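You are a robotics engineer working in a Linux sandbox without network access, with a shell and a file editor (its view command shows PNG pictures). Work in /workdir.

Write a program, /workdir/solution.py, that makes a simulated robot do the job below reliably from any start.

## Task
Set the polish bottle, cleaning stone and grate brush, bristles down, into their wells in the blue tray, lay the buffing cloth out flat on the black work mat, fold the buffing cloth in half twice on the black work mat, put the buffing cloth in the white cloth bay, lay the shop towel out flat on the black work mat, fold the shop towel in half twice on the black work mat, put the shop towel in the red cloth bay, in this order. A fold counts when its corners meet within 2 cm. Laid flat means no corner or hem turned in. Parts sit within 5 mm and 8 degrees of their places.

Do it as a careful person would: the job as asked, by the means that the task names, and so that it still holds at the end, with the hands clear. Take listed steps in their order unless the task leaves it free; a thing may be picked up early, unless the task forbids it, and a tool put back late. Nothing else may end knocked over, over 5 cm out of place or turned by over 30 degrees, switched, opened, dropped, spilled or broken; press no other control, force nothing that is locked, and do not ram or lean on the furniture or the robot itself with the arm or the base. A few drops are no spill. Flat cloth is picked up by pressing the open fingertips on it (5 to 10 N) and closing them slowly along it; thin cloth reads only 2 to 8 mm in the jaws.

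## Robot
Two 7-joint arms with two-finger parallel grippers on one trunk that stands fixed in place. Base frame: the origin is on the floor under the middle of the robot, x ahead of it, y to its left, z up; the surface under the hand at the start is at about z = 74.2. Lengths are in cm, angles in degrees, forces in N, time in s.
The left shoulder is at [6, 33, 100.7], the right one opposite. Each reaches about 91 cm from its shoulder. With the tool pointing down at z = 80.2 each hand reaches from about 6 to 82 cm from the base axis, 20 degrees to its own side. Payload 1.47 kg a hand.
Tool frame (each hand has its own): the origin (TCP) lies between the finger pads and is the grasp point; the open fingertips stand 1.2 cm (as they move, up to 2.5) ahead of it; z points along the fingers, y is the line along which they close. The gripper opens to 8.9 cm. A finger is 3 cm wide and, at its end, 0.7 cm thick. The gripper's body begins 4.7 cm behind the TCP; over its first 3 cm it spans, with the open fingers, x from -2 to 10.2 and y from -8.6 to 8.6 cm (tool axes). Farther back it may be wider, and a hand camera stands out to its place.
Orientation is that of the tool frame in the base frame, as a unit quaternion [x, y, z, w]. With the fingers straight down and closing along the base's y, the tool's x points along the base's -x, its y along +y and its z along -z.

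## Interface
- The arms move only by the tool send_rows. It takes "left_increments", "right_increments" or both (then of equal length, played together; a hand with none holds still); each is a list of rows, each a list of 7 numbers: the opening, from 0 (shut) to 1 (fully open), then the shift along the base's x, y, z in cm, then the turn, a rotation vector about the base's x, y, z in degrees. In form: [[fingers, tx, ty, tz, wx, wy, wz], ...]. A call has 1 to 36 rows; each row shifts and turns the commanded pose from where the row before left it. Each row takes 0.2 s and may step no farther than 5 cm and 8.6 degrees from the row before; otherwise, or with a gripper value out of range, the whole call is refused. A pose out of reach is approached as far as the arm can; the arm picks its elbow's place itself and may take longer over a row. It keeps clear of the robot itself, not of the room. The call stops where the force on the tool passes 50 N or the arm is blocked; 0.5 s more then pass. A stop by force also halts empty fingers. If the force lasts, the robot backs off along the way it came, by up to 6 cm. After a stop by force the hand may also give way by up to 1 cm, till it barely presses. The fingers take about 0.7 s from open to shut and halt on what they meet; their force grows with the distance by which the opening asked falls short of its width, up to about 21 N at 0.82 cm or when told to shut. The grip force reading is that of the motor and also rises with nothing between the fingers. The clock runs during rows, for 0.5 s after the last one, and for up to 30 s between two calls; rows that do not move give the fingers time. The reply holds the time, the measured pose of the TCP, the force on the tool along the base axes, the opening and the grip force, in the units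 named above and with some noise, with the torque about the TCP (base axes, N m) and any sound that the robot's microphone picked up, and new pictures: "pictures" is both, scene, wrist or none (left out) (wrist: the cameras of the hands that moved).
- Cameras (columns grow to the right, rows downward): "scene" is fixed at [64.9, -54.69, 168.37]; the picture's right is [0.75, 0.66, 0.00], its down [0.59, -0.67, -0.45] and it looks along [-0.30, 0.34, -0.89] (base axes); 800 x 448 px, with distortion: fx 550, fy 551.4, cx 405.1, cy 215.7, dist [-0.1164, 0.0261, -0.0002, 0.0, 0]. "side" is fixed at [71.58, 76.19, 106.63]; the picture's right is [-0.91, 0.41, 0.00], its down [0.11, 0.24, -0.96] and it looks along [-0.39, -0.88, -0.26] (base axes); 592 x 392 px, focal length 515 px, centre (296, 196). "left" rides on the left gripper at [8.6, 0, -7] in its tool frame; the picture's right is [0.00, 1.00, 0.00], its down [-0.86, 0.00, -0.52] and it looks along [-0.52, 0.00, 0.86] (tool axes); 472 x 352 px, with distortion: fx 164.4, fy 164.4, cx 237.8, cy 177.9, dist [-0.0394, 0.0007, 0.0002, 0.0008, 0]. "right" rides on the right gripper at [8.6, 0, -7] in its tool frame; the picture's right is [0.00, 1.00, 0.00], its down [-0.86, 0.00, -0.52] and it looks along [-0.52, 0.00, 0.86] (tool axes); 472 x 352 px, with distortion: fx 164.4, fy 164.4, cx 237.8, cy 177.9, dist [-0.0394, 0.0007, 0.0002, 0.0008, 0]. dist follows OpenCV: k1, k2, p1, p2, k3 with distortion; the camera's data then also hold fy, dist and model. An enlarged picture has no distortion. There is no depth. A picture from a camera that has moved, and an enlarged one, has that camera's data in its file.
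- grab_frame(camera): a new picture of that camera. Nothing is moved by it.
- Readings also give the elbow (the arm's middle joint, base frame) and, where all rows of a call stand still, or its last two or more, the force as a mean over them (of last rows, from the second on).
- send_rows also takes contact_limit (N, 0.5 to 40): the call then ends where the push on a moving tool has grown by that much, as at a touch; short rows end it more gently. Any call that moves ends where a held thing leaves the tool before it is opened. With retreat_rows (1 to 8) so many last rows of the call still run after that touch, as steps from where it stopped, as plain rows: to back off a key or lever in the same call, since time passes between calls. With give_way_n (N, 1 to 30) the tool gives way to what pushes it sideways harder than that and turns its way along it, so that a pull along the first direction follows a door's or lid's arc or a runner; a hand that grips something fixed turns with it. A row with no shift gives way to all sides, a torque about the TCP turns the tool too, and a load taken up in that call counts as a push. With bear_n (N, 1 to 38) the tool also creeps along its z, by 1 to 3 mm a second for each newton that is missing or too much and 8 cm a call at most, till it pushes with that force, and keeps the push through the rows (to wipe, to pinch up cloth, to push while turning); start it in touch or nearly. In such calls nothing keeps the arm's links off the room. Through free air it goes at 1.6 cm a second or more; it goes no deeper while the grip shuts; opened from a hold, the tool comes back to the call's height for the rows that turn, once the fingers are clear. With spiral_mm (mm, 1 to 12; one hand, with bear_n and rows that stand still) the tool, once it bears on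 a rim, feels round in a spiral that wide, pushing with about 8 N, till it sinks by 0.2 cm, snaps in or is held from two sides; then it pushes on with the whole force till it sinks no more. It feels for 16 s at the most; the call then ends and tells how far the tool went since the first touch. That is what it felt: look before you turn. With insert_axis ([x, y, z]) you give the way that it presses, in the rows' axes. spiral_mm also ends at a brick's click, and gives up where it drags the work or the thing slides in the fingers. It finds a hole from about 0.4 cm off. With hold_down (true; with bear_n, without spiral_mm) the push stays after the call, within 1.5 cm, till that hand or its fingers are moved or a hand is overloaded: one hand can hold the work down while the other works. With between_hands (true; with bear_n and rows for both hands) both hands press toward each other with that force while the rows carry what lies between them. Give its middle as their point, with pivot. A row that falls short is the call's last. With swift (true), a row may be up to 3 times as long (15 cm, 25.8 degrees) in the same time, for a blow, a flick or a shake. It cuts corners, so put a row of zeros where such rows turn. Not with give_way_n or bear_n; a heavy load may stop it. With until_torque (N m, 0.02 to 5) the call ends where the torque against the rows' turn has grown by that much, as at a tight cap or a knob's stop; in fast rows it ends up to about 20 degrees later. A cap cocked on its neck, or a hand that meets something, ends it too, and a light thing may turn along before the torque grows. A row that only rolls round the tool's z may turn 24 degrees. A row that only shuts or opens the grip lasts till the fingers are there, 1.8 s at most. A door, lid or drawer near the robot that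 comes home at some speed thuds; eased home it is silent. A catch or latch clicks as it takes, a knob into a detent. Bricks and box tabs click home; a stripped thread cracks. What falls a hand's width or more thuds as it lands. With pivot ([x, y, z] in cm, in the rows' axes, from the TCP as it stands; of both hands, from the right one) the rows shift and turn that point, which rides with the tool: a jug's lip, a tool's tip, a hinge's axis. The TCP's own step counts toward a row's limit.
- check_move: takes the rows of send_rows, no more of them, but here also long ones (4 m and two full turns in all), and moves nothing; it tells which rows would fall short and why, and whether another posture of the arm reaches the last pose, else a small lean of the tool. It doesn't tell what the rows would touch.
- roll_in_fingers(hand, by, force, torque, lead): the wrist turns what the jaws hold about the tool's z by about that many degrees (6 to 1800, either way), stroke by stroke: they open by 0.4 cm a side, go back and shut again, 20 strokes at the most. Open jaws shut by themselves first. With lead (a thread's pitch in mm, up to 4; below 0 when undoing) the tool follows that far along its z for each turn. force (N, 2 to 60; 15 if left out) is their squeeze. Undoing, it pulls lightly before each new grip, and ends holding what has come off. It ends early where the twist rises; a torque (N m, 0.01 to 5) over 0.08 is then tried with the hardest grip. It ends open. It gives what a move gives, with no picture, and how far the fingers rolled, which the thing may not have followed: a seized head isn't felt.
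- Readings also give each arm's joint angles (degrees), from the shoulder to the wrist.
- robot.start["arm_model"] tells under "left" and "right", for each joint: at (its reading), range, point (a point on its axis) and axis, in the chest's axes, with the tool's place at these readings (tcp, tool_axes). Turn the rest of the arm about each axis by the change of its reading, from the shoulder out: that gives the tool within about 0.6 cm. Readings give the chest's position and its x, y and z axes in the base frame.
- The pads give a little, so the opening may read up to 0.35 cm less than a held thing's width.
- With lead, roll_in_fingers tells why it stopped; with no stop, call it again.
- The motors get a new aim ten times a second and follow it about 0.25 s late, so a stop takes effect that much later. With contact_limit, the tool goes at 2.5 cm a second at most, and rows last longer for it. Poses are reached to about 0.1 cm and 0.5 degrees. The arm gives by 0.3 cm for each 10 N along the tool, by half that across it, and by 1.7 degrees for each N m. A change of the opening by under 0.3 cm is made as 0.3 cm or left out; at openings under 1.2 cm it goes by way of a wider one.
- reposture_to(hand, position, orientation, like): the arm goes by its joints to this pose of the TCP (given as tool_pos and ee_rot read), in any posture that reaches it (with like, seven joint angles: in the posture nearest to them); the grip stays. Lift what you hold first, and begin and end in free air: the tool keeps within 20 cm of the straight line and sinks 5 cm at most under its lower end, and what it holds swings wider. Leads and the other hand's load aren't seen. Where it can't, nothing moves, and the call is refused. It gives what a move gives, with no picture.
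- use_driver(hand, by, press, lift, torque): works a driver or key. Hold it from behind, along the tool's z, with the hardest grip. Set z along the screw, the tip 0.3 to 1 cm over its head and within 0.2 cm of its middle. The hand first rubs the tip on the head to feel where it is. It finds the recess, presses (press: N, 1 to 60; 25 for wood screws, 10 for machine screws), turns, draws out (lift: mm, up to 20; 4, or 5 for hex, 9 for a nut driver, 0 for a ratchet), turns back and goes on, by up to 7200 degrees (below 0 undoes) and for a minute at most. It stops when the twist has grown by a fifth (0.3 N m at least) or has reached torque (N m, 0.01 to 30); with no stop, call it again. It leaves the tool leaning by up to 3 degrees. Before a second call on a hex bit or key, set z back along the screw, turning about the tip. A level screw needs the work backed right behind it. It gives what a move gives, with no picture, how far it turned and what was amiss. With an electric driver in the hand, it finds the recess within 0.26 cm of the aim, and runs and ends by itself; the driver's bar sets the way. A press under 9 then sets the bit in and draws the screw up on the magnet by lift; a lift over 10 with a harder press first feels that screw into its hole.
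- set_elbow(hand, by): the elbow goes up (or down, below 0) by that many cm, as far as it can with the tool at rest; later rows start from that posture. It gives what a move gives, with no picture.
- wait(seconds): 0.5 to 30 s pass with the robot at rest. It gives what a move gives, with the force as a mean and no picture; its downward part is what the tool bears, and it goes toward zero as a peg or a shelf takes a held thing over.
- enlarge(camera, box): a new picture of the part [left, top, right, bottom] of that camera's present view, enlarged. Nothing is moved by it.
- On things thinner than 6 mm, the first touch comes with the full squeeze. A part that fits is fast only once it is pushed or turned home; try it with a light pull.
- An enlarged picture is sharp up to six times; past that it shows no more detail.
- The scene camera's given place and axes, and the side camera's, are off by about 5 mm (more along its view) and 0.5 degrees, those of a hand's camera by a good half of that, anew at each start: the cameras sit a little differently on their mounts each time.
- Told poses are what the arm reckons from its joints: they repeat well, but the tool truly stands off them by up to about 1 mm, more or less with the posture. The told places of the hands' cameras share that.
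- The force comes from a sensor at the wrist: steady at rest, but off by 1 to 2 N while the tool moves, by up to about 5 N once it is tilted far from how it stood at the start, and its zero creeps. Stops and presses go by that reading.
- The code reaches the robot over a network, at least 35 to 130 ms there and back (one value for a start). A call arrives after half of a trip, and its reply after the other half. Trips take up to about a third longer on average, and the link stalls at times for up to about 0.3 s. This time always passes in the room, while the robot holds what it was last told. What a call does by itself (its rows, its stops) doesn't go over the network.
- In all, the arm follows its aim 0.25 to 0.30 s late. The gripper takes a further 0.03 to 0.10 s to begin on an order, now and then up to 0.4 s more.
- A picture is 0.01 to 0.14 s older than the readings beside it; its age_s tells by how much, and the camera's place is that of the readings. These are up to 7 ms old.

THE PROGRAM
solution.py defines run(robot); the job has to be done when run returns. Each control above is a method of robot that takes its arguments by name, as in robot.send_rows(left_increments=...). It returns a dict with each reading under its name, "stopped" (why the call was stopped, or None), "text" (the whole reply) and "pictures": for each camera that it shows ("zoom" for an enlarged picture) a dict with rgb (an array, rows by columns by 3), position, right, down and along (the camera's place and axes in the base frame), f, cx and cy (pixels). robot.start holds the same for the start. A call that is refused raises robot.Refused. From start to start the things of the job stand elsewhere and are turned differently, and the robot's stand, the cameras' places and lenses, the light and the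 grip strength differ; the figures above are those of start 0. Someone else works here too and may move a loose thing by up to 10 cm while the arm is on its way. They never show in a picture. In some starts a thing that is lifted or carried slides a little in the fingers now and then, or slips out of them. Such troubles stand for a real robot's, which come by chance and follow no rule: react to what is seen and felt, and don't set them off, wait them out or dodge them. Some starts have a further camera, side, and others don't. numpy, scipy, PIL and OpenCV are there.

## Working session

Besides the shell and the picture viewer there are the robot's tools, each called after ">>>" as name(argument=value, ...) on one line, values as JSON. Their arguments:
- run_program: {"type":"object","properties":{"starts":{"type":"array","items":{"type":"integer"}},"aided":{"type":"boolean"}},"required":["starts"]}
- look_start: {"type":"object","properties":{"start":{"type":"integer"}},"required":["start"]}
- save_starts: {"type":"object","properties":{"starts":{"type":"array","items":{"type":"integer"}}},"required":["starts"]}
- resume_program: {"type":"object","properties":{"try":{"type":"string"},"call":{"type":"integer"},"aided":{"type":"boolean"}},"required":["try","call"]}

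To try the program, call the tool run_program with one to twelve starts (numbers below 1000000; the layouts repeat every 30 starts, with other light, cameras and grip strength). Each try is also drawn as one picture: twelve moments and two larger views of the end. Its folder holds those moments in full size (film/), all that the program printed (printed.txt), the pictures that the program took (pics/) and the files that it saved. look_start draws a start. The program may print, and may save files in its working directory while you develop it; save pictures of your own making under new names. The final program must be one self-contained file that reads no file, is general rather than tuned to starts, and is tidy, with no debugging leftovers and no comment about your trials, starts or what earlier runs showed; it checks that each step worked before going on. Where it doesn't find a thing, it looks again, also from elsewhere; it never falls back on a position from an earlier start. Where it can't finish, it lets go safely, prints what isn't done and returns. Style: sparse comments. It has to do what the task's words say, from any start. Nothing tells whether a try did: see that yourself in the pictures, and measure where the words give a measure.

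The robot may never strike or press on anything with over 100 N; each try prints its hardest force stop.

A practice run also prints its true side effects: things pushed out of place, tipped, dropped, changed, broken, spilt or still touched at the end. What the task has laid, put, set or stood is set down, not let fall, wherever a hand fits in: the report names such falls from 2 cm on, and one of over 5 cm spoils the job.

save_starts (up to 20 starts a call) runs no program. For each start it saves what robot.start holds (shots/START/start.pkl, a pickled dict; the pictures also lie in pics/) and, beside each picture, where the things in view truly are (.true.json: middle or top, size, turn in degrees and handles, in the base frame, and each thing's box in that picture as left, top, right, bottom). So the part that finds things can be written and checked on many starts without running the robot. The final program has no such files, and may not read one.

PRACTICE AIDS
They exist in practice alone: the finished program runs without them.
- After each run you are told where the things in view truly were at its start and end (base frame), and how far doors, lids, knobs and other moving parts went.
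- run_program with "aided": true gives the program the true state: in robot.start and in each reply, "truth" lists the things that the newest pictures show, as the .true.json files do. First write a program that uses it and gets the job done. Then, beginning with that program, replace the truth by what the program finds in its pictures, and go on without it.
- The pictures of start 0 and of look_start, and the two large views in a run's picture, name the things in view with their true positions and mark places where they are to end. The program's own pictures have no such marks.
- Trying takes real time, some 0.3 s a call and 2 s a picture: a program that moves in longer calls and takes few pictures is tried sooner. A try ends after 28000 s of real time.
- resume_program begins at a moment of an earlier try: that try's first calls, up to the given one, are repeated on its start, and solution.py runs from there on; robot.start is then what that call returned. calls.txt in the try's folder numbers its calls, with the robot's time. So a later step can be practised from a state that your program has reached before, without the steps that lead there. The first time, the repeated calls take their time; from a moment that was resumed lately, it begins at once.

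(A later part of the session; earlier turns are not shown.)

```bash
cd /workdir; for s in 115_start11 115_start25 116_start3 116_start9; do echo $s; awk '/^pack \(shop/{on=1} on&&/^second_fold/{n++} on&&n==1' runs/$s/log.txt | grep -m1 -A12 "^pinch" | cut -c1-130; done
```

```text
115_start11
pinch ({right:[[ 40.63 -12.2 ] yaw -3]} 10)
   #295 t514.3 send  r [ 40.67 -11.66  77.46] F[-0.5, -0.1, -0.2] op 4.0 gf 0.1 ey -28 j7 -150 J[30, 9, 1, 143, 4] 
   #296 t515.5 send  r [ 40.66 -11.57  76.85] F[-0.6, -0.2, 0.5] op 4.0 gf 0.2 ey -27 j7 -150 J[34, 10, -3, 143, 6] 
   #297 t518.5 send {'bear_n': 10} r [ 40.83 -10.3   76.9 ] F[-3.5, -6.1, 11.9] op 0.93 gf 10.7 ey -27 j7 -155 J[32, 11, 1, 143, 1
   #298 t519.5 send  r [ 40.85 -10.26  76.91] F[-0.5, -2.7, 3.7] op 0.67 gf 3.7 ey -27 j7 -155 J[32, 11, 1, 143, 12] 
   #299 t525.1 send  r [ 40.84 -10.27  76.9 ] F[-0.6, -3.1, 4.2] op 0.67 gf 2.9 ey -27 j7 -155 J[32, 11, 1, 143, 12] 
   #300 t526.5 send  r [ 40.84 -10.31  76.96] F[-0.5, -0.2, 0.1] op 1.04 gf 0.0 ey -27 j7 -155 J[32, 11, 1, 143, 12] 
   #301 t532.1 send  r [ 40.87 -10.25  76.95] F[0.2, 0.0, 1.5] op 0.3 gf 8.5 ey -27 j7 -155 J[32, 11, 1, 143, 12] 
   #302 t533.1 send  r [ 40.86 -10.27  76.96] F[-0.6, -0.9, 0.5] op 0.81 gf 0.0 ey -27 j7 -155 J[32, 11, 1, 143, 12] 
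   #303 t534.1 send  r [ 40.88 -10.25  76.92] F[0.0, -0.1, 1.6] op 0.22 gf 18.8 ey -27 j7 -155 J[32, 11, 1, 143, 12] 
   #304 zoom right
      true [[39.8,15.4,74.3],[39.3,-10.1,75.5],[39.0,-10.0,75.6],[39.7,14.9,75.5]] d [25.5  0.3 24.9  1.3 25.4 25. ] open 0.48 top
RESULT   hook right op 0.22 2.44 gf 18.8
115_start25
pinch ({right:[[ 40.05 -12.7 ] yaw -2]} 10)
   #308 t580.4 send  r [ 40.02 -12.1   77.49] F[0.4, 0.2, 0.2] op 4.0 gf 0.0 ey -29 j7 -149 J[24, 8, 7, 145, 2] 
   #309 t581.6 send  r [ 40.04 -12.12  76.85] F[0.1, 0.1, 0.3] op 4.0 gf 0.1 ey -28 j7 -149 J[24, 9, 7, 145, 2] 
   #310 t584.7 send {'bear_n': 10} r [ 40.25 -10.88  76.8 ] F[-3.1, -6.0, 10.3] op 0.96 gf 7.5 ey -28 j7 -155 J[21, 10, 10, 145, 9
   #311 t586.3 send  r [ 40.19 -10.7   76.86] F[0.7, -1.8, 3.3] op 0.67 gf 0.0 ey -28 j7 -155 J[21, 10, 10, 145, 9] 
   #312 t587.3 send  r [ 40.19 -10.69  76.87] F[0.6, -1.5, 2.9] op 0.3 gf 18.2 ey -28 j7 -155 J[21, 10, 10, 145, 9] 
   #313 zoom right
      true [[38.3,15.0,74.3],[39.1,-10.6,75.6],[38.4,-10.5,75.8],[38.5,15.3,75.5]] d [25.6  0.7 25.8  1.3 25.5 25.9] open 0.5 top 
RESULT   hook right op 0.3 2.41 gf 18.2
   #314 t588.8 send  r [ 39.47 -10.6   77.25] F[0.0, 1.3, 2.8] op 0.22 gf 18.8 ey -28 j7 -111 J[38, 7, -6, 151, -36] 
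aim ([area 395 corners [[37.9, -13.1], [52.2, -13.8], [52.1, 14.9], [37.9, 15.2]] sides [14.32 28.62 14.2  28.31] gaps [0.15 0.28 
   #315 t591.8 send  l [ 50.57 -12.39  86.04] F[-0.2, 1.2, -0.1] op 2.41 gf 0.1 ey 20 j7 52 J[30, 40, 22, 80, -16] 
   #316 t593.3 repo {'hand': 'left', 'position': [50.57, -12.39, 86.04], 'orientation': [1.0, -0.015, -0.001, -0.002], 'like': [-4
116_start3
pinch ({right:[[ 40.39 -12.52] yaw -2]} 6)
   #338 t601.8 send  r [ 40.37 -12.2   77.37] F[0.1, -0.1, -0.3] op 3.48 gf 0.1 ey -29 j7 -149 J[19, 9, 11, 144, 1] 
   #339 t603.0 send  r [ 40.42 -12.17  76.96] F[-0.4, -0.1, -0.2] op 3.52 gf 0.2 ey -29 j7 -148 J[19, 10, 11, 144, 0] 
   #340 t606.0 send {'bear_n': 6} r [ 40.52 -11.01  76.91] F[-3.5, -5.7, 13.1] op 0.64 gf 1.9 ey -29 j7 -154 J[17, 10, 14, 145, 7]
   #341 t607.0 send  r [ 40.52 -11.01  76.93] F[-0.5, -0.8, 3.0] op 0.6 gf 0.8 ey -29 j7 -154 J[16, 10, 14, 145, 7] 
   #342 t608.1 send  r [ 40.43 -10.93  76.96] F[0.2, 0.2, 1.1] op 0.2 gf 27.0 ey -29 j7 -154 J[16, 10, 14, 145, 7] 
   #343 zoom right
      true [[38.8,15.5,74.3],[39.0,-11.6,74.3],[38.9,-10.7,75.5],[37.3,13.7,75.0]] d [27.1  1.5 24.5  2.4 26.2 25.4] open 0.49 top
RESULT   hook right op 0.2 2.4 gf 27.0
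   #344 t609.4 send  r [ 39.77 -10.9   77.23] F[0.2, 0.4, 0.5] op 0.2 gf 27.3 ey -28 j7 -108 J[34, 7, -3, 151, -40] 
aim ([area 391 corners [[38.2, -12.7], [52.4, -13.3], [52.7, 15.0], [38.4, 15.6]] sides [14.19 28.24 14.28 28.31] gaps [0.33 0.46 
   #345 t613.2 send  l [ 50.83 -11.84  86.05] F[0.5, -0.1, 0.1] op 2.4 gf 0.0 ey 20 j7 52 J[31, 39, 20, 81, -15] 
   #346 look left
116_start9
pinch ({right:[[36.21 -7.39] yaw 0]} 6)
   #377 t666.2 send  r [36.28 -7.11 77.52] F[-0.4, 0.1, -0.5] op 3.51 gf 0.0 ey -28 j7 -139 J[22, 8, 17, 145, -2] 
   #378 t667.3 send  r [36.18 -7.07 76.89] F[-0.1, 0.0, 0.0] op 3.51 gf 0.2 ey -28 j7 -140 J[22, 9, 17, 146, -2] 
   #379 t670.3 send {'bear_n': 6} r [36.41 -5.91 76.92] F[-0.1, -4.5, 6.2] op 0.83 gf 11.2 ey -28 j7 -142 J[21, 10, 19, 146, 2] 
   #380 t671.3 send  r [36.28 -5.84 76.94] F[0.9, -0.3, 1.3] op 0.47 gf 1.7 ey -28 j7 -144 J[20, 10, 20, 146, 4] 
   #381 t672.3 send  r [36.25 -5.83 76.92] F[0.5, 0.3, 2.3] op 0.23 gf 28.0 ey -28 j7 -144 J[20, 10, 20, 146, 4] 
   #382 zoom right
      true [[33.4,20.3,74.3],[35.4,-5.7,75.3],[33.9,-5.8,75.9],[33.5,20.5,75.4]] d [26.1  1.6 26.3  1.1 26.2 26.3] open 0.48 top 7
RESULT   hook right op 0.23 2.44 gf 28.0
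   #383 t673.5 send  r [35.54 -5.87 77.23] F[-0.3, -0.2, -0.6] op 0.23 gf 27.6 ey -27 j7 -98 J[38, 7, 4, 150, -42] 
aim ([area 378 corners [[33.7, -7.7], [48.3, -8.1], [45.7, 20.0], [32.9, 20.4]] sides [14.57 28.25 12.8  28.12] gaps [0.13 0.51 0.
   #384 t676.3 send  l [46.57 -6.79 85.98] F[0.8, 0.4, 0.9] op 2.44 gf 0.0 ey 23 j7 50 J[32, 26, 15, 102, -8] 
   #385 look left
```

```bash
cd /workdir; wc -l src/*.py; cat src/p6_cloth.py
```

```text
   44 src/p0_head.py
  270 src/p1_vision.py
   46 src/p2_things.py
  151 src/p3_body.py
  343 src/p4_parts.py
  123 src/p5_sheets.py
  547 src/p6_cloth.py
   20 src/p9_run.py
 1544 total


# ---------------------------------------------------------------- handling cloth

INSET = 1.7
# Paths of the hands: distance along the way, height, lean.
TRAIL = ((-12, 101.5, 0), (5.6, 84, 10), (9.6, 79.3, 28), (10.2, 77.1, 35))
FLIP = ((20.8, 83.5, 0), (15.9, 86.5, 0), (9.9, 85, 5), (6, 80.5, 12), (2.3, 78.3, 12))
LIFT_OFF = ((1.5, 81.4, 20), (5, 85.9, 5), (9, 88.9, 0), (10, 93.4, 0), (10, 104, 0))
SLIDE_IN = ((4, 99, 30), (11.5, 95, 30), (10.5, 91, 30), (4, 86.5, 30), (-.5, 82.5, 30), (-6.7, 77.8, 30))
# A packet's layers, from the top: how far their corners follow a stroke, and how high they stand.
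FOLLOW, RISE = np.array([[.75], [.5], [.25], [0]]), vec(1.4, 1.1, .3, 0)
TUNE = {'from': 6.3, 'bear': 6, 'bite': 2.2, 'at': 3.9, 'brush': .2, 'low': .55}


class Grip:
    """A pinch at a cloth's edge: the inner finger rests on the cloth, the outer one sweeps the edge toward it."""

    def __init__(self, edge, out, yaw, layers=1, bite=BITE - .1, lean=0):
        self.edge, self.out, self.yaw, self.layers, self.bite, self.lean = edge, out, yaw, layers, bite, lean
        self.widths = np.linspace(bite + 1.3, .7, 10)

    def pose(self, width, lean, inward, height, finger):
        """The station that has the tip of the inner (1) or outer (-1) finger so far inward of the edge, and so high."""
        _, across, along = tool_axes(self.yaw, -self.out * lean).T
        tip = vec(self.edge - self.out * inward, MAT + height)
        place = tip - along * finger_reach(width) + finger * across * np.sign(across[:2] @ self.out) * width / 2
        return dict(to=place, yaw=self.yaw, lean=-self.out * lean, width=width)

    def station(self, width, above=0):
        """The hand leans just enough for the outer finger to reach the mat beside the cloth."""
        drop, steepest = (.11, 2.5) if self.layers == 1 else (.19, 6)
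        return self.pose(width, min(np.degrees(drop / (width + .7)), steepest), self.bite, drop - .1 + above, 1)

    def under(self, inward, width, above=0):
        return self.pose(width, self.lean, inward, .05 + .7 * np.sin(np.radians(self.lean)) + above, -1)

    def sweep(self):
        stations = [self.station(width) for width in self.widths]
        return [dict(rows=3)] + [dict(by=(b['to'] - a['to']) * (1, 1, 0), lean=b['lean'], width=b['width']) for a, b in zip(stations, stations[1:])]


class Folder(Bench):
    def __init__(self, robot):
        super().__init__(robot)
        self.cloth = self.last_seen = self.flat = None

    def work_spot(self):
        """Where the middle of a spread cloth is best: on the mat, in easy reach, and away from the bottle."""
        x, y = self.mat.place[:2]
        spot = vec(np.clip(47, x - np.interp(x, (51, 55), (1, 2.3)), x + 1.6), y + 2.2)
        return spot - (.6, 0) if spare_reach('left', vec(spot - (0, CLOTH / 2), MAT)) < 3 else spot

    def see(self, views, around):
        low = np.maximum(around - 26, self.mat.place[:2] - (23, 50))
        high = np.minimum(around + 26, self.mat.place[:2] + (40, 59))
        return find_sheet(self.cloth, views, Grid(low, high, .15), MAT + .1)

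    def look_over(self, around, height):
        x, y = np.clip(around[0], 40, 56), around[1]
        if y > self.mat.place[1] + 12:
            self.make_way('left')
            goals = {'left': (vec(x, y, height + 8), 270)}
        elif y < self.mat.place[1] - 20:
            goals = {'right': (vec(max(around[0], 34), y + 6, height), -270)}
        else:
            y = max(y, self.mat.place[1] - 8)
            goals = {'left': (vec(x, y + 12, height), 270), 'right': (vec(x, y - 12, height), -90)}
        self.fly(goals, 92 if len(goals) == 1 else 90)
        return [self.look(hand) for hand in goals]

    def inspect(self):
        """The cloth's whole outline, sought first where it was last known to be."""
        mat = self.mat.place[:2]
        for around in (self.last_seen, mat + (0, 34), mat, mat + (14, 36), mat + (0, 18), mat - (0, 15)):
            views = []
            for height in (94, 97, 100):
                views = views + self.look_over(around, height)
                sheet = self.see(views, around)
                if not sheet:
                    break
                around = self.last_seen = sheet.centre
                if sheet.is_whole:
                    return sheet
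        raise Trouble(f'the {self.cloth.name} is not to be found')

    def close_ups(self, corners):
        """For each hand, an enlarged picture from straight above of a corner, given with its ways out."""
        spots, goals = {h: corner - 2 * ways.sum(0) for h, (corner, ways) in corners.items()}, {}
        for h, spot in spots.items():
            yaw = 270 if h == 'left' else -90 if spot[1] > self.tray.place[1] + 9 else -270
            goals[h] = vec(np.clip(spot[0], 32, 62), spot[1] + 8.6 * toward(yaw)[1], 92), yaw
        self.fly(goals, 90)
        views = {}
        for h, spot in spots.items():
            pixel = np.clip(self.look(h).project(vec(spot, MAT + 1))[0], (62, 46), (410, 306))
            box = [int(v) for v in vec(pixel - (62, 46), pixel + (62, 46))]
            views[h] = View(self.call_camera('enlarge', h, box=box), self.mounts[h])
            HOOK(self, 'close', h, *corners[h])
        return views

    def lower_corner(self, sheet, k):
        """Where a near corner of the bottom layer is: as on the flat cloth, unless that has been moved."""
        return self.flat.corners[k] if norm(self.flat.corners[k] - sheet.corners[k]) < 3 else sheet.corners[k]

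    def aim(self, sheet, grips_on, play=1.5):
        """Hovers over the grips that grips_on names for an outline, and returns them as seen from there."""
        grips = grips_on(sheet)
        if len(grips) > 1 and norm(grips['left'].edge - grips['right'].edge) < 18:
            raise Trouble('there is no room for both hands on the cloth')
        self.fly({h: (vec(g.station(4)['to'][:2], 86), g.yaw) for h, g in grips.items()}, 86)
        closer = self.see(sheet.views + [self.look(h) for h in grips], sheet.centre)
        if not closer or max(norm(grips[h].edge - g.edge) for h, g in grips_on(closer).items()) > play:
            raise Trouble('the cloth is not where it was')
        return grips_on(closer)

    def pinch(self, grips, force=6):
        self.move({h: [g.station(g.widths[0], above) for above in (4, .8)] for h, g in grips.items()})
        self.move({h: [dict(g.station(g.widths[0], .25), rows=2), dict(rows=1)] for h, g in grips.items()})
        self.move({h: g.sweep() for h, g in grips.items()}, bear_n=force, may_empty=True)
        self.move({h: [dict(by=-(.04 + .03 * force) * self.axes(h)[:, 2], rows=2)] for h in grips}, may_empty=True)
        self.shut(list(grips))

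    def shut(self, hands, thickest=FULL_WIDTH):
        """Shuts the jaws hard: on soft cloth they may halt early, and then need a new run at it."""
        loose = hands
        for again in range(4):
            if again:
                self.move({h: [dict(width=self.opening(h) + .4)] for h in loose}, may_empty=True)
            self.move({h: [dict(width=0)] for h in loose}, may_empty=True)
            loose = [h for h in loose if self.now[h + '_gripper_force'] < 11 or self.opening(h) > thickest]
            if not loose:
                break

    def check_pinch(self, hands):
        if any(self.opening(h) < .08 or self.width[h] > 0 for h in hands):
            raise Trouble('the cloth is not in the fingers')

    def corner_grip(self, sheet, side, end, yaw):
        """The grip on that side of the outline, as near to its first (0) or second (1) corner as the mat's edge allows."""
        out = sheet.outs[side]
        places = [sheet.corners[(side + end) % 4] + leftward(out) * inset * (1 - 2 * end) for inset in INSET + np.arange(0, 4, .3)]
        return min((Grip(sheet.edge(place, out), out, yaw + wrap(bearing(out) + 90 - yaw, 180)) for place in places), key=self.astride)

    def astride(self, grip):
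        """Whether the fingers would work partly on the mat and partly off it."""
        feet = grip.edge + rectangle(5.5, 3.2, (-1.25, 0)) @ (grip.out, leftward(grip.out))
        return len({self.room_on_mat(foot) > 0 for foot in feet}) > 1

    def far_grips(self, sheet):
        return {'right': self.corner_grip(sheet, 1, 0, -90), 'left': self.corner_grip(sheet, 1, 1, 270)}

    def take_far_hem(self, sheet, give):
        """Lifts the far hem a little, and returns how far to the left of its middle the hands hold it."""
        grips, out = self.aim(sheet, self.far_grips), sheet.outs[1]
        self.pinch(grips)
        self.check_pinch(HANDS)
        self.move({h: [dict(by=vec(-out * give, 3))] for h in HANDS}, step=2)
        lopsided = (grips['left'].edge + grips['right'].edge - sheet.corners[FAR_RIGHT] - sheet.corners[FAR_LEFT]) @ leftward(out) / 2
        return lopsided * (abs(lopsided) > .25)

    def tighten(self, most):
        """Draws the hem between the hands straight, and returns half their distance."""
        along = unit(self.place('left') - self.place('right'))
        self.move({h: [dict(by=SIDE[h] * along * most / 2, rows=int(most / .25))] for h in HANDS}, contact_limit=2)
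        pull = (self.force('right') - self.force('left')) @ along / 2
        self.move({h: [dict(by=-SIDE[h] * along * np.clip((pull - .5) * .04, 0, .3), rows=2)] for h in HANDS})
        self.check_pinch(HANDS)
        return norm(self.place('left') - self.place('right')) / 2

    def carry_hem(self, half, stations, **options):
        """Moves the hem between the hands through stations of its middle, its outward bearing, and a lean along that."""
        paths = {h: [] for h in HANDS}
        for middle, angle, lean in stations:
            for h, yaw in zip(HANDS, (270, -90)):
                place = middle + vec(leftward(toward(angle)), 0) * SIDE[h] * half
                paths[h].append(dict(to=place, yaw=yaw + angle, lean=toward(angle) * lean + reaching_lean(h, place) * (place[2] > 85)))
        self.move(paths, **options)
        self.check_pinch(HANDS)

    def press(self, strokes, shift=None, layers=1, lean=(0, 0), **options):
        """Shut fingers come down on the cloth along their stations, press on it, and draw it along."""
        paths = {}
        for h, (way, yaw) in strokes.items():
            axes = tool_axes(yaw, lean)
            tip = axes[:, 2] * finger_reach(0) - UP * (np.abs(axes[2, :2]) @ (1.5, .7))
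            paths[h] = [dict(to=vec(xy, MAT - .1 + .1 * layers + up) - tip, yaw=yaw, lean=lean, width=0, rows=2) for xy, up in way]
        self.move({h: [dict(path[0], z=80)] + path for h, path in paths.items()}, may_empty=True)
        self.move({h: [dict(rows=2)] + ([dict(by=vec(shift[h], 0), rows=int(2 * norm(shift[h])) + 1)] if shift else []) for h in strokes},
                  bear_n=3, may_empty=True, **options)

    def press_drag(self, strokes, *how):
        self.press(strokes, *how)
        self.move({h: [dict(by=.6 * UP, rows=2), dict(z=80)] for h in strokes}, may_empty=True)

    def slip_off(self, hands):
        self.move({h: [dict(width=1.8, rows=2), dict(by=-3 * self.axes(h)[:, 2], rows=2), dict(z=82, lean=(0, 0))] for h in hands}, may_empty=True)

    def shortfall(self, sheet):
        return -spare_reach('right', self.far_grips(sheet)['right'].station(4)['to'])

    def fetch(self, sheet):
        """Draws the far hem toward the right hand's reach with a left fingertip on a corner; it must not cross the mat's edge."""
        self.make_way('left')
        need, (x, y) = self.shortfall(sheet) + 1.5, self.mat.place[:2]
        left_lags = bearing(sheet.outs[1]) < -12 and sheet.tips[NEAR_LEFT][0] > max(34, x - 15)
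        k, side = (NEAR_LEFT, 2) if left_lags else (NEAR_RIGHT, 0)
        spot = sheet.tips[k] - vec(1.1, 1.7) @ sheet.ways_out(k)
        nearest = max(29, x - (20 if spot[1] > y + 18.3 else 16))
        shift = vec(max(nearest - spot[0], sheet.sides[side] - CLOTH - min(need / .6, 10)), min(y + 21.5 - sheet.rim[:, 1].min(), 0))
        if shift[0] > -3:
            spot = sheet.corners[FAR_RIGHT] - 2.2 * (sheet.outs[0] + sheet.outs[1])
            aside = np.clip(sheet.corners[FAR_RIGHT][1] - y - 18, 0, need / .75)
            shift = -vec(np.clip((need - aside * .75) / .6, 0, max(sheet.sides[0] - 19.5, 2)), aside)
        self.fly({'left': (vec(spot, 86), 270)}, 86)
        self.press_drag({'left': ([(spot, 0)], 270)}, {'left': shift})
        self.last_seen = sheet.centre + shift / 2

    def spread(self, sheet):
        """Lifts the cloth by its far corners till it hangs free, and lays it out trailing."""
        lopsided = self.take_far_hem(sheet, 1)
        half = self.tighten(3)
        spot = self.last_seen = self.work_spot() + (0, lopsided - self.cloth.drift + .5 * (self.room_on_mat(sheet.centre) < 3))
        middle, angle = (self.place('left') + self.place('right')) / 2, bearing(self.place('left') - self.place('right')) - 90
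        self.carry_hem(half, [(vec(max(middle[0] - 10, 36), middle[1] - 2, 104), angle, 0), (vec(max(spot[0] - 17, 27.5), spot[1], 104), 0, 0)], step=3)
        self.carry_hem(half, [(vec(spot + (x, 0), z), 0, lean) for x, z, lean in TRAIL], step=2)
        self.slip_off(HANDS)

    def unroll(self, sheet, turned_in):
        """Brushes far corners outward, just above the cloth, to open what lies turned over there."""
        paths, low = {}, MAT + finger_reach(0) + TUNE['brush']
        for k, missing in turned_in.items():
            h, way = 'right' if k == FAR_RIGHT else 'left', unit(missing)
            middle = sheet.corners[k] - leftward(way) * (vec(1.2, 1.8) @ sheet.ways_out(k) @ leftward(way))
            start, end = middle - way * (norm(missing) + 2.2), middle + way * (norm(missing) - .3)
            end = end - way * max(1.6 - self.room_on_mat(end), 0)
            yaw = wrist_yaw(h, middle, bearing(way) + 90, 180, 90 + 180 * SIDE[h])
            paths[h] = [dict(to=vec(start, low + .8), yaw=yaw, lean=(0, 0), width=0), dict(z=low, rows=3), dict(rows=1),
                        dict(to=vec(end, low), rows=10), dict(by=UP, rows=2), dict(z=82)]
        self.fly({h: (path[0]['to'] + 5 * UP, path[0]['yaw']) for h, path in paths.items()}, 86)
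        self.move(paths, may_empty=True)

    def iron(self, sheet):
        """Presses out the arch that the pinch leaves along the far hem, and takes up the slack at the near corners."""
        out = sheet.outs[1]
        for marks in ((.065, .66), (.34, .935)):
            edges = [sheet.edge(sheet.corners[FAR_RIGHT] + leftward(out) * mark * sheet.sides[1], out) for mark in marks]
            self.press_drag({h: ([(edge - out * inward, up) for inward, up in ((.7, 1.6), (1.2, .7), (1.5, .15))], yaw + bearing(out))
                             for h, yaw, edge in zip(('right', 'left'), (-90, 270), edges)})
< truncated lines 260-318 >
...lower_corner(sheet, k) for k in (NEAR_RIGHT, NEAR_LEFT))
        out, far = sheet.outs[0], leftward(sheet.outs[0])
        bites, leans = {'left': BITE, 'right': bite}, {'left': -14, 'right': 12}
        force = 6 if self.cloth.bite == BITE else TUNE['bear']
        self.pinch(self.aim(sheet, lambda s: {'right': Grip(s.edge(start + far * INSET, out), out, bearing(far), 2, bite)}), force)
        HOOK(self, 'right')
        inset = (self.place('right')[:2] - start) @ far
        if not (.17 if self.cloth.bite < BITE else .25) < self.opening('right') < 1.2:
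            raise Trouble('the two layers are not both in the fingers')
        self.go('right', dict(by=vec(-far * .65, 0), z=77.3, lean=far * 15, rows=3))
        place = sheet.corners[FAR_RIGHT] - far * 1.8
        self.pinch(self.aim(sheet, lambda s: {'left': Grip(s.edge(place, out), out, bearing(far) + 180, 2, BITE)}, 4), force)
        HOOK(self, 'left')
        self.check_pinch(HANDS)
        apart = (self.place('left') - self.place('right'))[:2] @ far + .5
        share = np.clip((spare_reach('left', self.place('left')) - 2) / 5, 0, 1)
        back = {h: [dict(to=self.place(h) + .5 * UP, lean=self.lean(h))] for h in HANDS}
        self.move({'left': [dict(by=vec(-out * 1.8 + far * .6 * share, 3), lean=far * leans['left'] * share)],
                   'right': [dict(by=vec(-out * 1.8 + far * .1 * share, 3), lean=far * (15 - 3 * share))]}, step=2)
        if self.shows(self.place('right')[:2] + Grid((-3, 1), (4, 4), .25).xy.reshape(-1, 2) @ (far, out)) > 10:
            self.move(back, step=2, may_empty=True)
            raise Trouble('a layer has stayed on the mat')
        paths, ahead = {}, sheet.outs[2]
        across = -leftward(ahead)
        for h in HANDS:
            line, short = goal + across * (inset + .4 - (BITE - bite) / 2 + apart * (h == 'left')), BITE - bites[h]
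            paths[h] = [dict(to=vec(line - ahead * (s + short * (s - CLOTH / 2) / 18), z), yaw=bearing(across) + 180 * (h == 'left'),
                             lean=across * leans[h] - ahead * lean) for s, z, lean in FLIP]
        self.last_seen = sheet.centre + ahead * CLOTH / 4
        self.move(paths, step=2)
        self.check_pinch(HANDS)
        self.smooth_off(ahead, {'left': (BITE + .5, 1.2), 'right': (bite + .5, .45)})
        self.move({h: [dict(by=vec(-far * leans[h] / 3, 4), lean=(0, 0))] for h in HANDS})
        self.park('left')
        HOOK(self, 'unbrushed')
        low = MAT + finger_reach(0) + (.8 if self.cloth.bite == BITE else TUNE['low'])
        self.go('right', *[dict(to=vec(goal + across * INSET - ahead * s, low + up), width=0, rows=rows)
                           for s, up, rows in ((6, 4, 1), (6, .2, 3), (5, 0, 2), (1.5, 0, 6), (.8, .8, 2), (.8, 4, 1))], may_empty=True)

    def shows(self, spots):
        """On how many of these spots of the mat the right hand's camera sees the cloth."""
        view = View(self.call_camera('grab_frame', 'right'), self.mounts['right'])
        uv, seen = view.project(layers((spots, MAT + .1)))
        share = colour(self.cloth.tint, view.sample(uv[None]))[0] * seen
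        SEEN(self, 'behind', share.sum(), seen.sum())
        return share.sum()

    def crease_grip(self, sheet):
        """The scoop at the middle of the packet's first crease, and its lean: less steep and more from the right where reach is short."""
        out = sheet.outs[1]
        edge = sheet.edge(sheet.corners[NEAR_LEFT] - leftward(out) * TUNE['from'] + out * CLOTH / 2, out)
        for lean, skew in ((35, 0), (33, 3), (31, 6), (30, 9), (29, 12), (27, 14), (25, 16)):
            way = toward(bearing(out) - skew)
            if spare_reach('right', vec(edge + way * (.6 + WRIST * np.sin(np.radians(lean))), MAT)) > .3:
                break
        return Grip(edge, way, bearing(way) - 90, lean=lean)

    def scoop(self, grip):
        """One finger slides under the crease, the other comes down on it, and the jaws shut on both its loops."""
        first, last = vec(1.5, 4.5), vec(1.8, 1.3)
        for again in range(3):
            stages = [grip.under(*stage) for stage in np.linspace(first, last, 11)]
            self.go('right', dict(stages[0], rows=6), dict(rows=1), *stages[1:], dict(rows=1), may_empty=True)
            HOOK(self, 'drawn')
            self.go('right', dict(grip.under(last[0], .4), width=0), may_empty=True)
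            if self.now['right_gripper_force'] < 11 or self.opening('right') > .55:
                self.shut(['right'], .55)
            HOOK(self, 'closed')
            if self.opening('right') > .7:
                last -= (.3, .15)
            elif self.opening('right') < self.cloth.packed and not again:
                self.go('right', dict(grip.under(last[0], 4.5), rows=4), dict(grip.under(-1, 4.5), rows=5), may_empty=True)
                first[0], last[0] = 2.1, 2.4
            else:
                break
        self.check_pinch(['right'])

    def lift_packet(self, sheet):
        """Takes the packet by its first crease while the left hand holds it still, and lifts it till it hangs free."""
        grip, out = self.aim(sheet, lambda s: {'right': self.crease_grip(s)})['right'], sheet.outs[1]
        self.go('right', grip.under(-1, 4.5, 5), grip.under(-.8, 4.5, .6), dict(grip.under(-.6, 4.5), rows=3))
        pin, yaw = sheet.edge(grip.edge, -out) + out * TUNE['at'], bearing(out) + 180
        self.fly({'left': (vec(pin - out * 5, 86), yaw)}, 88)
        self.press({'left': ([(pin, 1.2), (pin, .3)], yaw)}, None, 4, out * 12, hold_down=True)
        self.go('left', dict(rows=3), bear_n=12, hold_down=True, may_empty=True)
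        self.scoop(grip)
        self.go('left', dict(by=.6 * UP, rows=2), dict(by=vec(-out, 1.2)), dict(by=vec(-out * 2, 1.5)),
                dict(by=vec(leftward(out) * 10 - out * 4, 8), lean=(0, 0)), may_empty=True)
        HOOK(self, 'scooped')
        self.park('left')
        here = self.place('right')[:2]
        stations = [dict(to=vec(here - out * back, z), lean=-out * lean) for back, z, lean in LIFT_OFF]
        self.go('right', *stations[:2], step=2)
        self.shows(grip.edge + Grid((-1.8, 0), (-.3, 5), .25).xy.reshape(-1, 2) @ (out, leftward(out)))
        self.go('right', *stations[2:], step=2)
        self.go('right', dict(yaw=min(self.yaw('right'), -130)))
        self.raise_elbow('right')

    def put_away(self, sheet):
        """Draws the packet in over the bay's outer wall, so that it lies down in one piece."""
        self.refit_tray()
        self.lift_packet(sheet)
        side, yaw = np.sign(self.cloth.bay[0]), bearing(self.tray.axes[:, 0]) - 270
        outward, bay = self.tray.axes[:2, 0] * side, self.in_tray(self.cloth.bay + (0, TUNE['from'] - 6.3))[:2]
        self.go('right', dict(to=vec(max(bay[0], 40), bay[1], 104), yaw=yaw), step=3)
        self.raise_elbow('right', 8)
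        HOOK(self, 'over')
        self.last_seen = bay
        tilt = side * toward(np.clip(bearing(bay - SHOULDER['right']), -4, 4))
        self.go('right', *[dict(to=vec(bay + outward * s, z), lean=tilt * lean) for s, z, lean in SLIDE_IN], step=1.5)
        self.check_pinch(['right'])
        self.go('right', dict(by=vec(-outward * .4, .3), width=2.4, rows=2), dict(by=vec(-outward, 2), rows=3), dict(by=3 * UP), dict(z=92, lean=(0, 0)), may_empty=True)

    def square_up(self, bottom, ways, room, enough):
        """Strokes the packet's upper layers onto its bottom corner, and returns how far apart the four corners then lie."""
        strokes, lead = Grid((-3, -3), (5.1, 4.1), .2).xy.reshape(-1, 2), vec(0, 1)
        for attempt in range(4):
            view = self.close_ups({'right': (bottom, ways)})['right']
            ends = sorted((ways @ (end - bottom) for end in raised_corners(self.cloth, view, bottom, ways)), key=lambda end: end[1])
            if not ends:
                return np.inf
            top = ends[0]
            lead = np.clip(ends[1] - top, (-1, 0), (.7, 3)) if len(ends) > 1 else lead
            corners = np.array([top, top + lead, (top + lead) / 2, (0, 0)])
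            shift = min(strokes, key=lambda s: widest_gap(np.c_[corners + FOLLOW * s, RISE]) + .04 * norm(s))
            gap = widest_gap(np.c_[corners, RISE])
            SEEN(self, 'corners', np.array(ends), bottom, ways, gap, shift)
            spot = bottom + (top - np.where(shift < -.4, 5.5, 2.6)) @ ways
            if gap < enough or gap > 5.5 or norm(shift) < .4 or attempt == 3 or min(room(spot), room(spot + shift @ ways)) < 2:
                return widest_gap(corners)
            yaw = wrist_yaw('right', spot, bearing(ways[0]), 180, -270)
            self.fly({'right': (vec(max(spot[0], 30), spot[1], 90), yaw)}, 90)
            self.press_drag({'right': ([(spot, 1.2), (spot, .3)], yaw)}, {'right': (shift + .15 * unit(shift)) @ ways}, 4, (-15 * (spot[0] < 32), 0))
            self.go('right', dict(to=vec(max(spot[0], 32), spot[1], 90), lean=(0, 0)))
            STEP(self, 'square', None)

    def room_on_mat(self, points):
        return room_within(points, self.mat, 2 * MAT_RIM[0])

    def room_in_bay(self, points):
        return room_within(points, Pose(self.in_tray(self.cloth.bay), self.tray.axes), BAY_SIZE)

    def settle(self, sheet):
        """Strokes the packet's top along its open edge: the layers fan out at the hems as it is carried."""
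        ways = self.tray.axes[:2, :2].T * [[np.sign(self.cloth.bay[0])], [-1]]
        corner = sheet.corners[(sheet.corners @ ways.sum(0)).argmax()]
        self.close_ups({'right': (corner, ways)})
        spot, yaw = corner - vec(5, 3.2) @ ways, bearing(self.tray.axes[:, 0]) - 270
        self.fly({'right': (vec(max(spot[0], 30), spot[1], 90), yaw)}, 90)
        self.press_drag({'right': ([(spot, 1.2), (spot, .3)], yaw)}, {'right': self.cloth.fan * ways[0]}, 4, (-15 * (spot[0] < 32), 0))
        self.go('right', dict(to=vec(max(spot[0], 32), spot[1], 90), lean=(0, 0)))
        self.close_ups({'right': (corner, ways)})

    def lay_down(self):
        """Lowers whatever cloth the hands hold onto the mat and lets it go."""
        holding = [h for h in HANDS if self.width[h] < .1 and self.opening(h) > .08]
        if holding and min(self.place(h)[2] for h in holding) > 81:
            shift = self.work_spot() - np.mean([self.place(h)[:2] for h in holding], 0)
            if norm(shift) > 20:
                self.move({h: [dict(z=104, lean=(0, 0)), dict(by=vec(shift - (6, 0), 0))] for h in holding}, step=3)
                shift = vec(12, 0)
            self.move({h: [dict(by=vec(shift * .8, 0), z=78.5)] for h in holding}, step=2)
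            self.last_seen = self.work_spot()
        elif holding:
            self.move({h: [dict(z=min(self.place(h)[2], 77.8))] for h in holding}, step=2, may_empty=True)

    def withdraw(self):
        """Opens the hands a little and takes them up and apart, the left one first."""
        def rise(hand):
            here = self.place(hand)
            inward = unit(SHOULDER[hand] - here[:2]) * np.clip(4 - spare_reach(hand, here), 0, 4)
            self.go(hand, dict(width=max(self.width[hand], 1.8), rows=2), dict(by=-2 * self.axes(hand)[:, 2] + vec(inward, 0), rows=2),
                    dict(z=max(here[2], 84)), may_empty=True)
        for step in (self.lay_down, lambda: rise('left'), lambda: self.park('left'), lambda: rise('right')):
            try:
                step()
            except Trouble as trouble:
                print(f'While letting go: {trouble}')

    def lay_flat_or_fold(self, sheet, tries):
        on_mat = self.room_on_mat(sheet.rim) > -.5 and self.shortfall(sheet) < 0
        off_bottle = sheet.corners[NEAR_RIGHT][1] - self.in_tray(BOTTLE.well)[1] - (BITE - self.cloth.bite) / 2
        square = abs(bearing(-sheet.outs[3])) < 3.5 and norm(sheet.centre - self.work_spot()) < 2.2 and off_bottle > 8.9
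        in_place = on_mat and (square or tries['spread'] > 1 and off_bottle > 8.6)
        turned_in = sheet.turned_in(1.1 if tries['iron'] else 2.5)
        if in_place and tries['iron'] and sheet.is_flat() and (tries['unroll'] or not turned_in):
            STEP(self, 'flat', sheet)
            tries['true up'] = tries['fold'] = 0
            self.first_fold(sheet)
        elif in_place and turned_in and tries['spread'] and tries['unroll'] < 2 and sheet.measures(CLOTH - 1, CLOTH, 4):
            tries['unroll'] += 1
            self.unroll(sheet, turned_in)
        elif in_place and sheet.measures(CLOTH, CLOTH, 3.2) and tries['iron'] < 2:
            tries['iron'] += 1
            self.iron(sheet)
        elif self.shortfall(sheet) > -.7:
            self.fetch(sheet)
        elif on_mat and any(map(self.astride, self.far_grips(sheet).values())) and tries['draw'] < 2:
            tries['draw'] += 1
            self.draw_back(sheet, 2.5)
        else:
            tries['spread'] += 1
            tries['iron'], tries['unroll'], self.flat = 0, 0, None
            self.spread(sheet)

    def pack(self, cloth):
        """Takes the cloth into its bay, each step chosen by the outline that the last one left; tells whether it lies well there."""
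        self.cloth, self.flat, tries = cloth, None, Counter()
        self.last_seen = self.mat.place[:2] + cloth.bay * (1.4, 0) + (3, 36)
        while tries['step'] < 24 and tries['trouble'] < 6:
            tries['step'] += 1
            try:
                sheet = self.inspect()
                if self.room_in_bay(sheet.centre) > 0:
                    STEP(self, 'square' if tries['settle'] else 'bay', sheet)
                    if tries['settle'] or self.room_in_bay(sheet.rim) < -1.5 or not cloth.fan:
                        return self.room_in_bay(sheet.rim) > -.8 and sheet.measures(CLOTH / 2, CLOTH / 2, 2.5)
                    tries['settle'] += 1
                    self.settle(sheet)
                elif self.flat and sheet.area < 300:
                    STEP(self, 'fold2', sheet)
                    self.park('left')
                    if cloth.bite == BITE:
                        self.square_up(self.lower_corner(sheet, NEAR_LEFT), sheet.ways_out(NEAR_LEFT), self.room_on_mat, 1.85)
                    else:
                        self.close_ups({'right': (self.lower_corner(sheet, NEAR_LEFT), sheet.ways_out(NEAR_LEFT))})
                    self.put_away(sheet)
                elif self.flat and sheet.measures(CLOTH / 2 + .3, CLOTH + .2, 3):
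                    STEP(self, 'fold1', sheet)
                    tries['true up'] += 1
                    if tries['fold'] or tries['true up'] > 2 or not self.true_up(sheet):
                        tries['fold'] += 1
                        self.second_fold(sheet, min(cloth.bite + .6 * (tries['fold'] - 1), BITE))
                else:
                    self.lay_flat_or_fold(sheet, tries)
            except Trouble as trouble:
                print(f'{cloth.name}: {trouble}')
                tries['trouble'] += 1
                self.withdraw()
        raise Trouble(f'the {cloth.name} is not folded in its bay')
```

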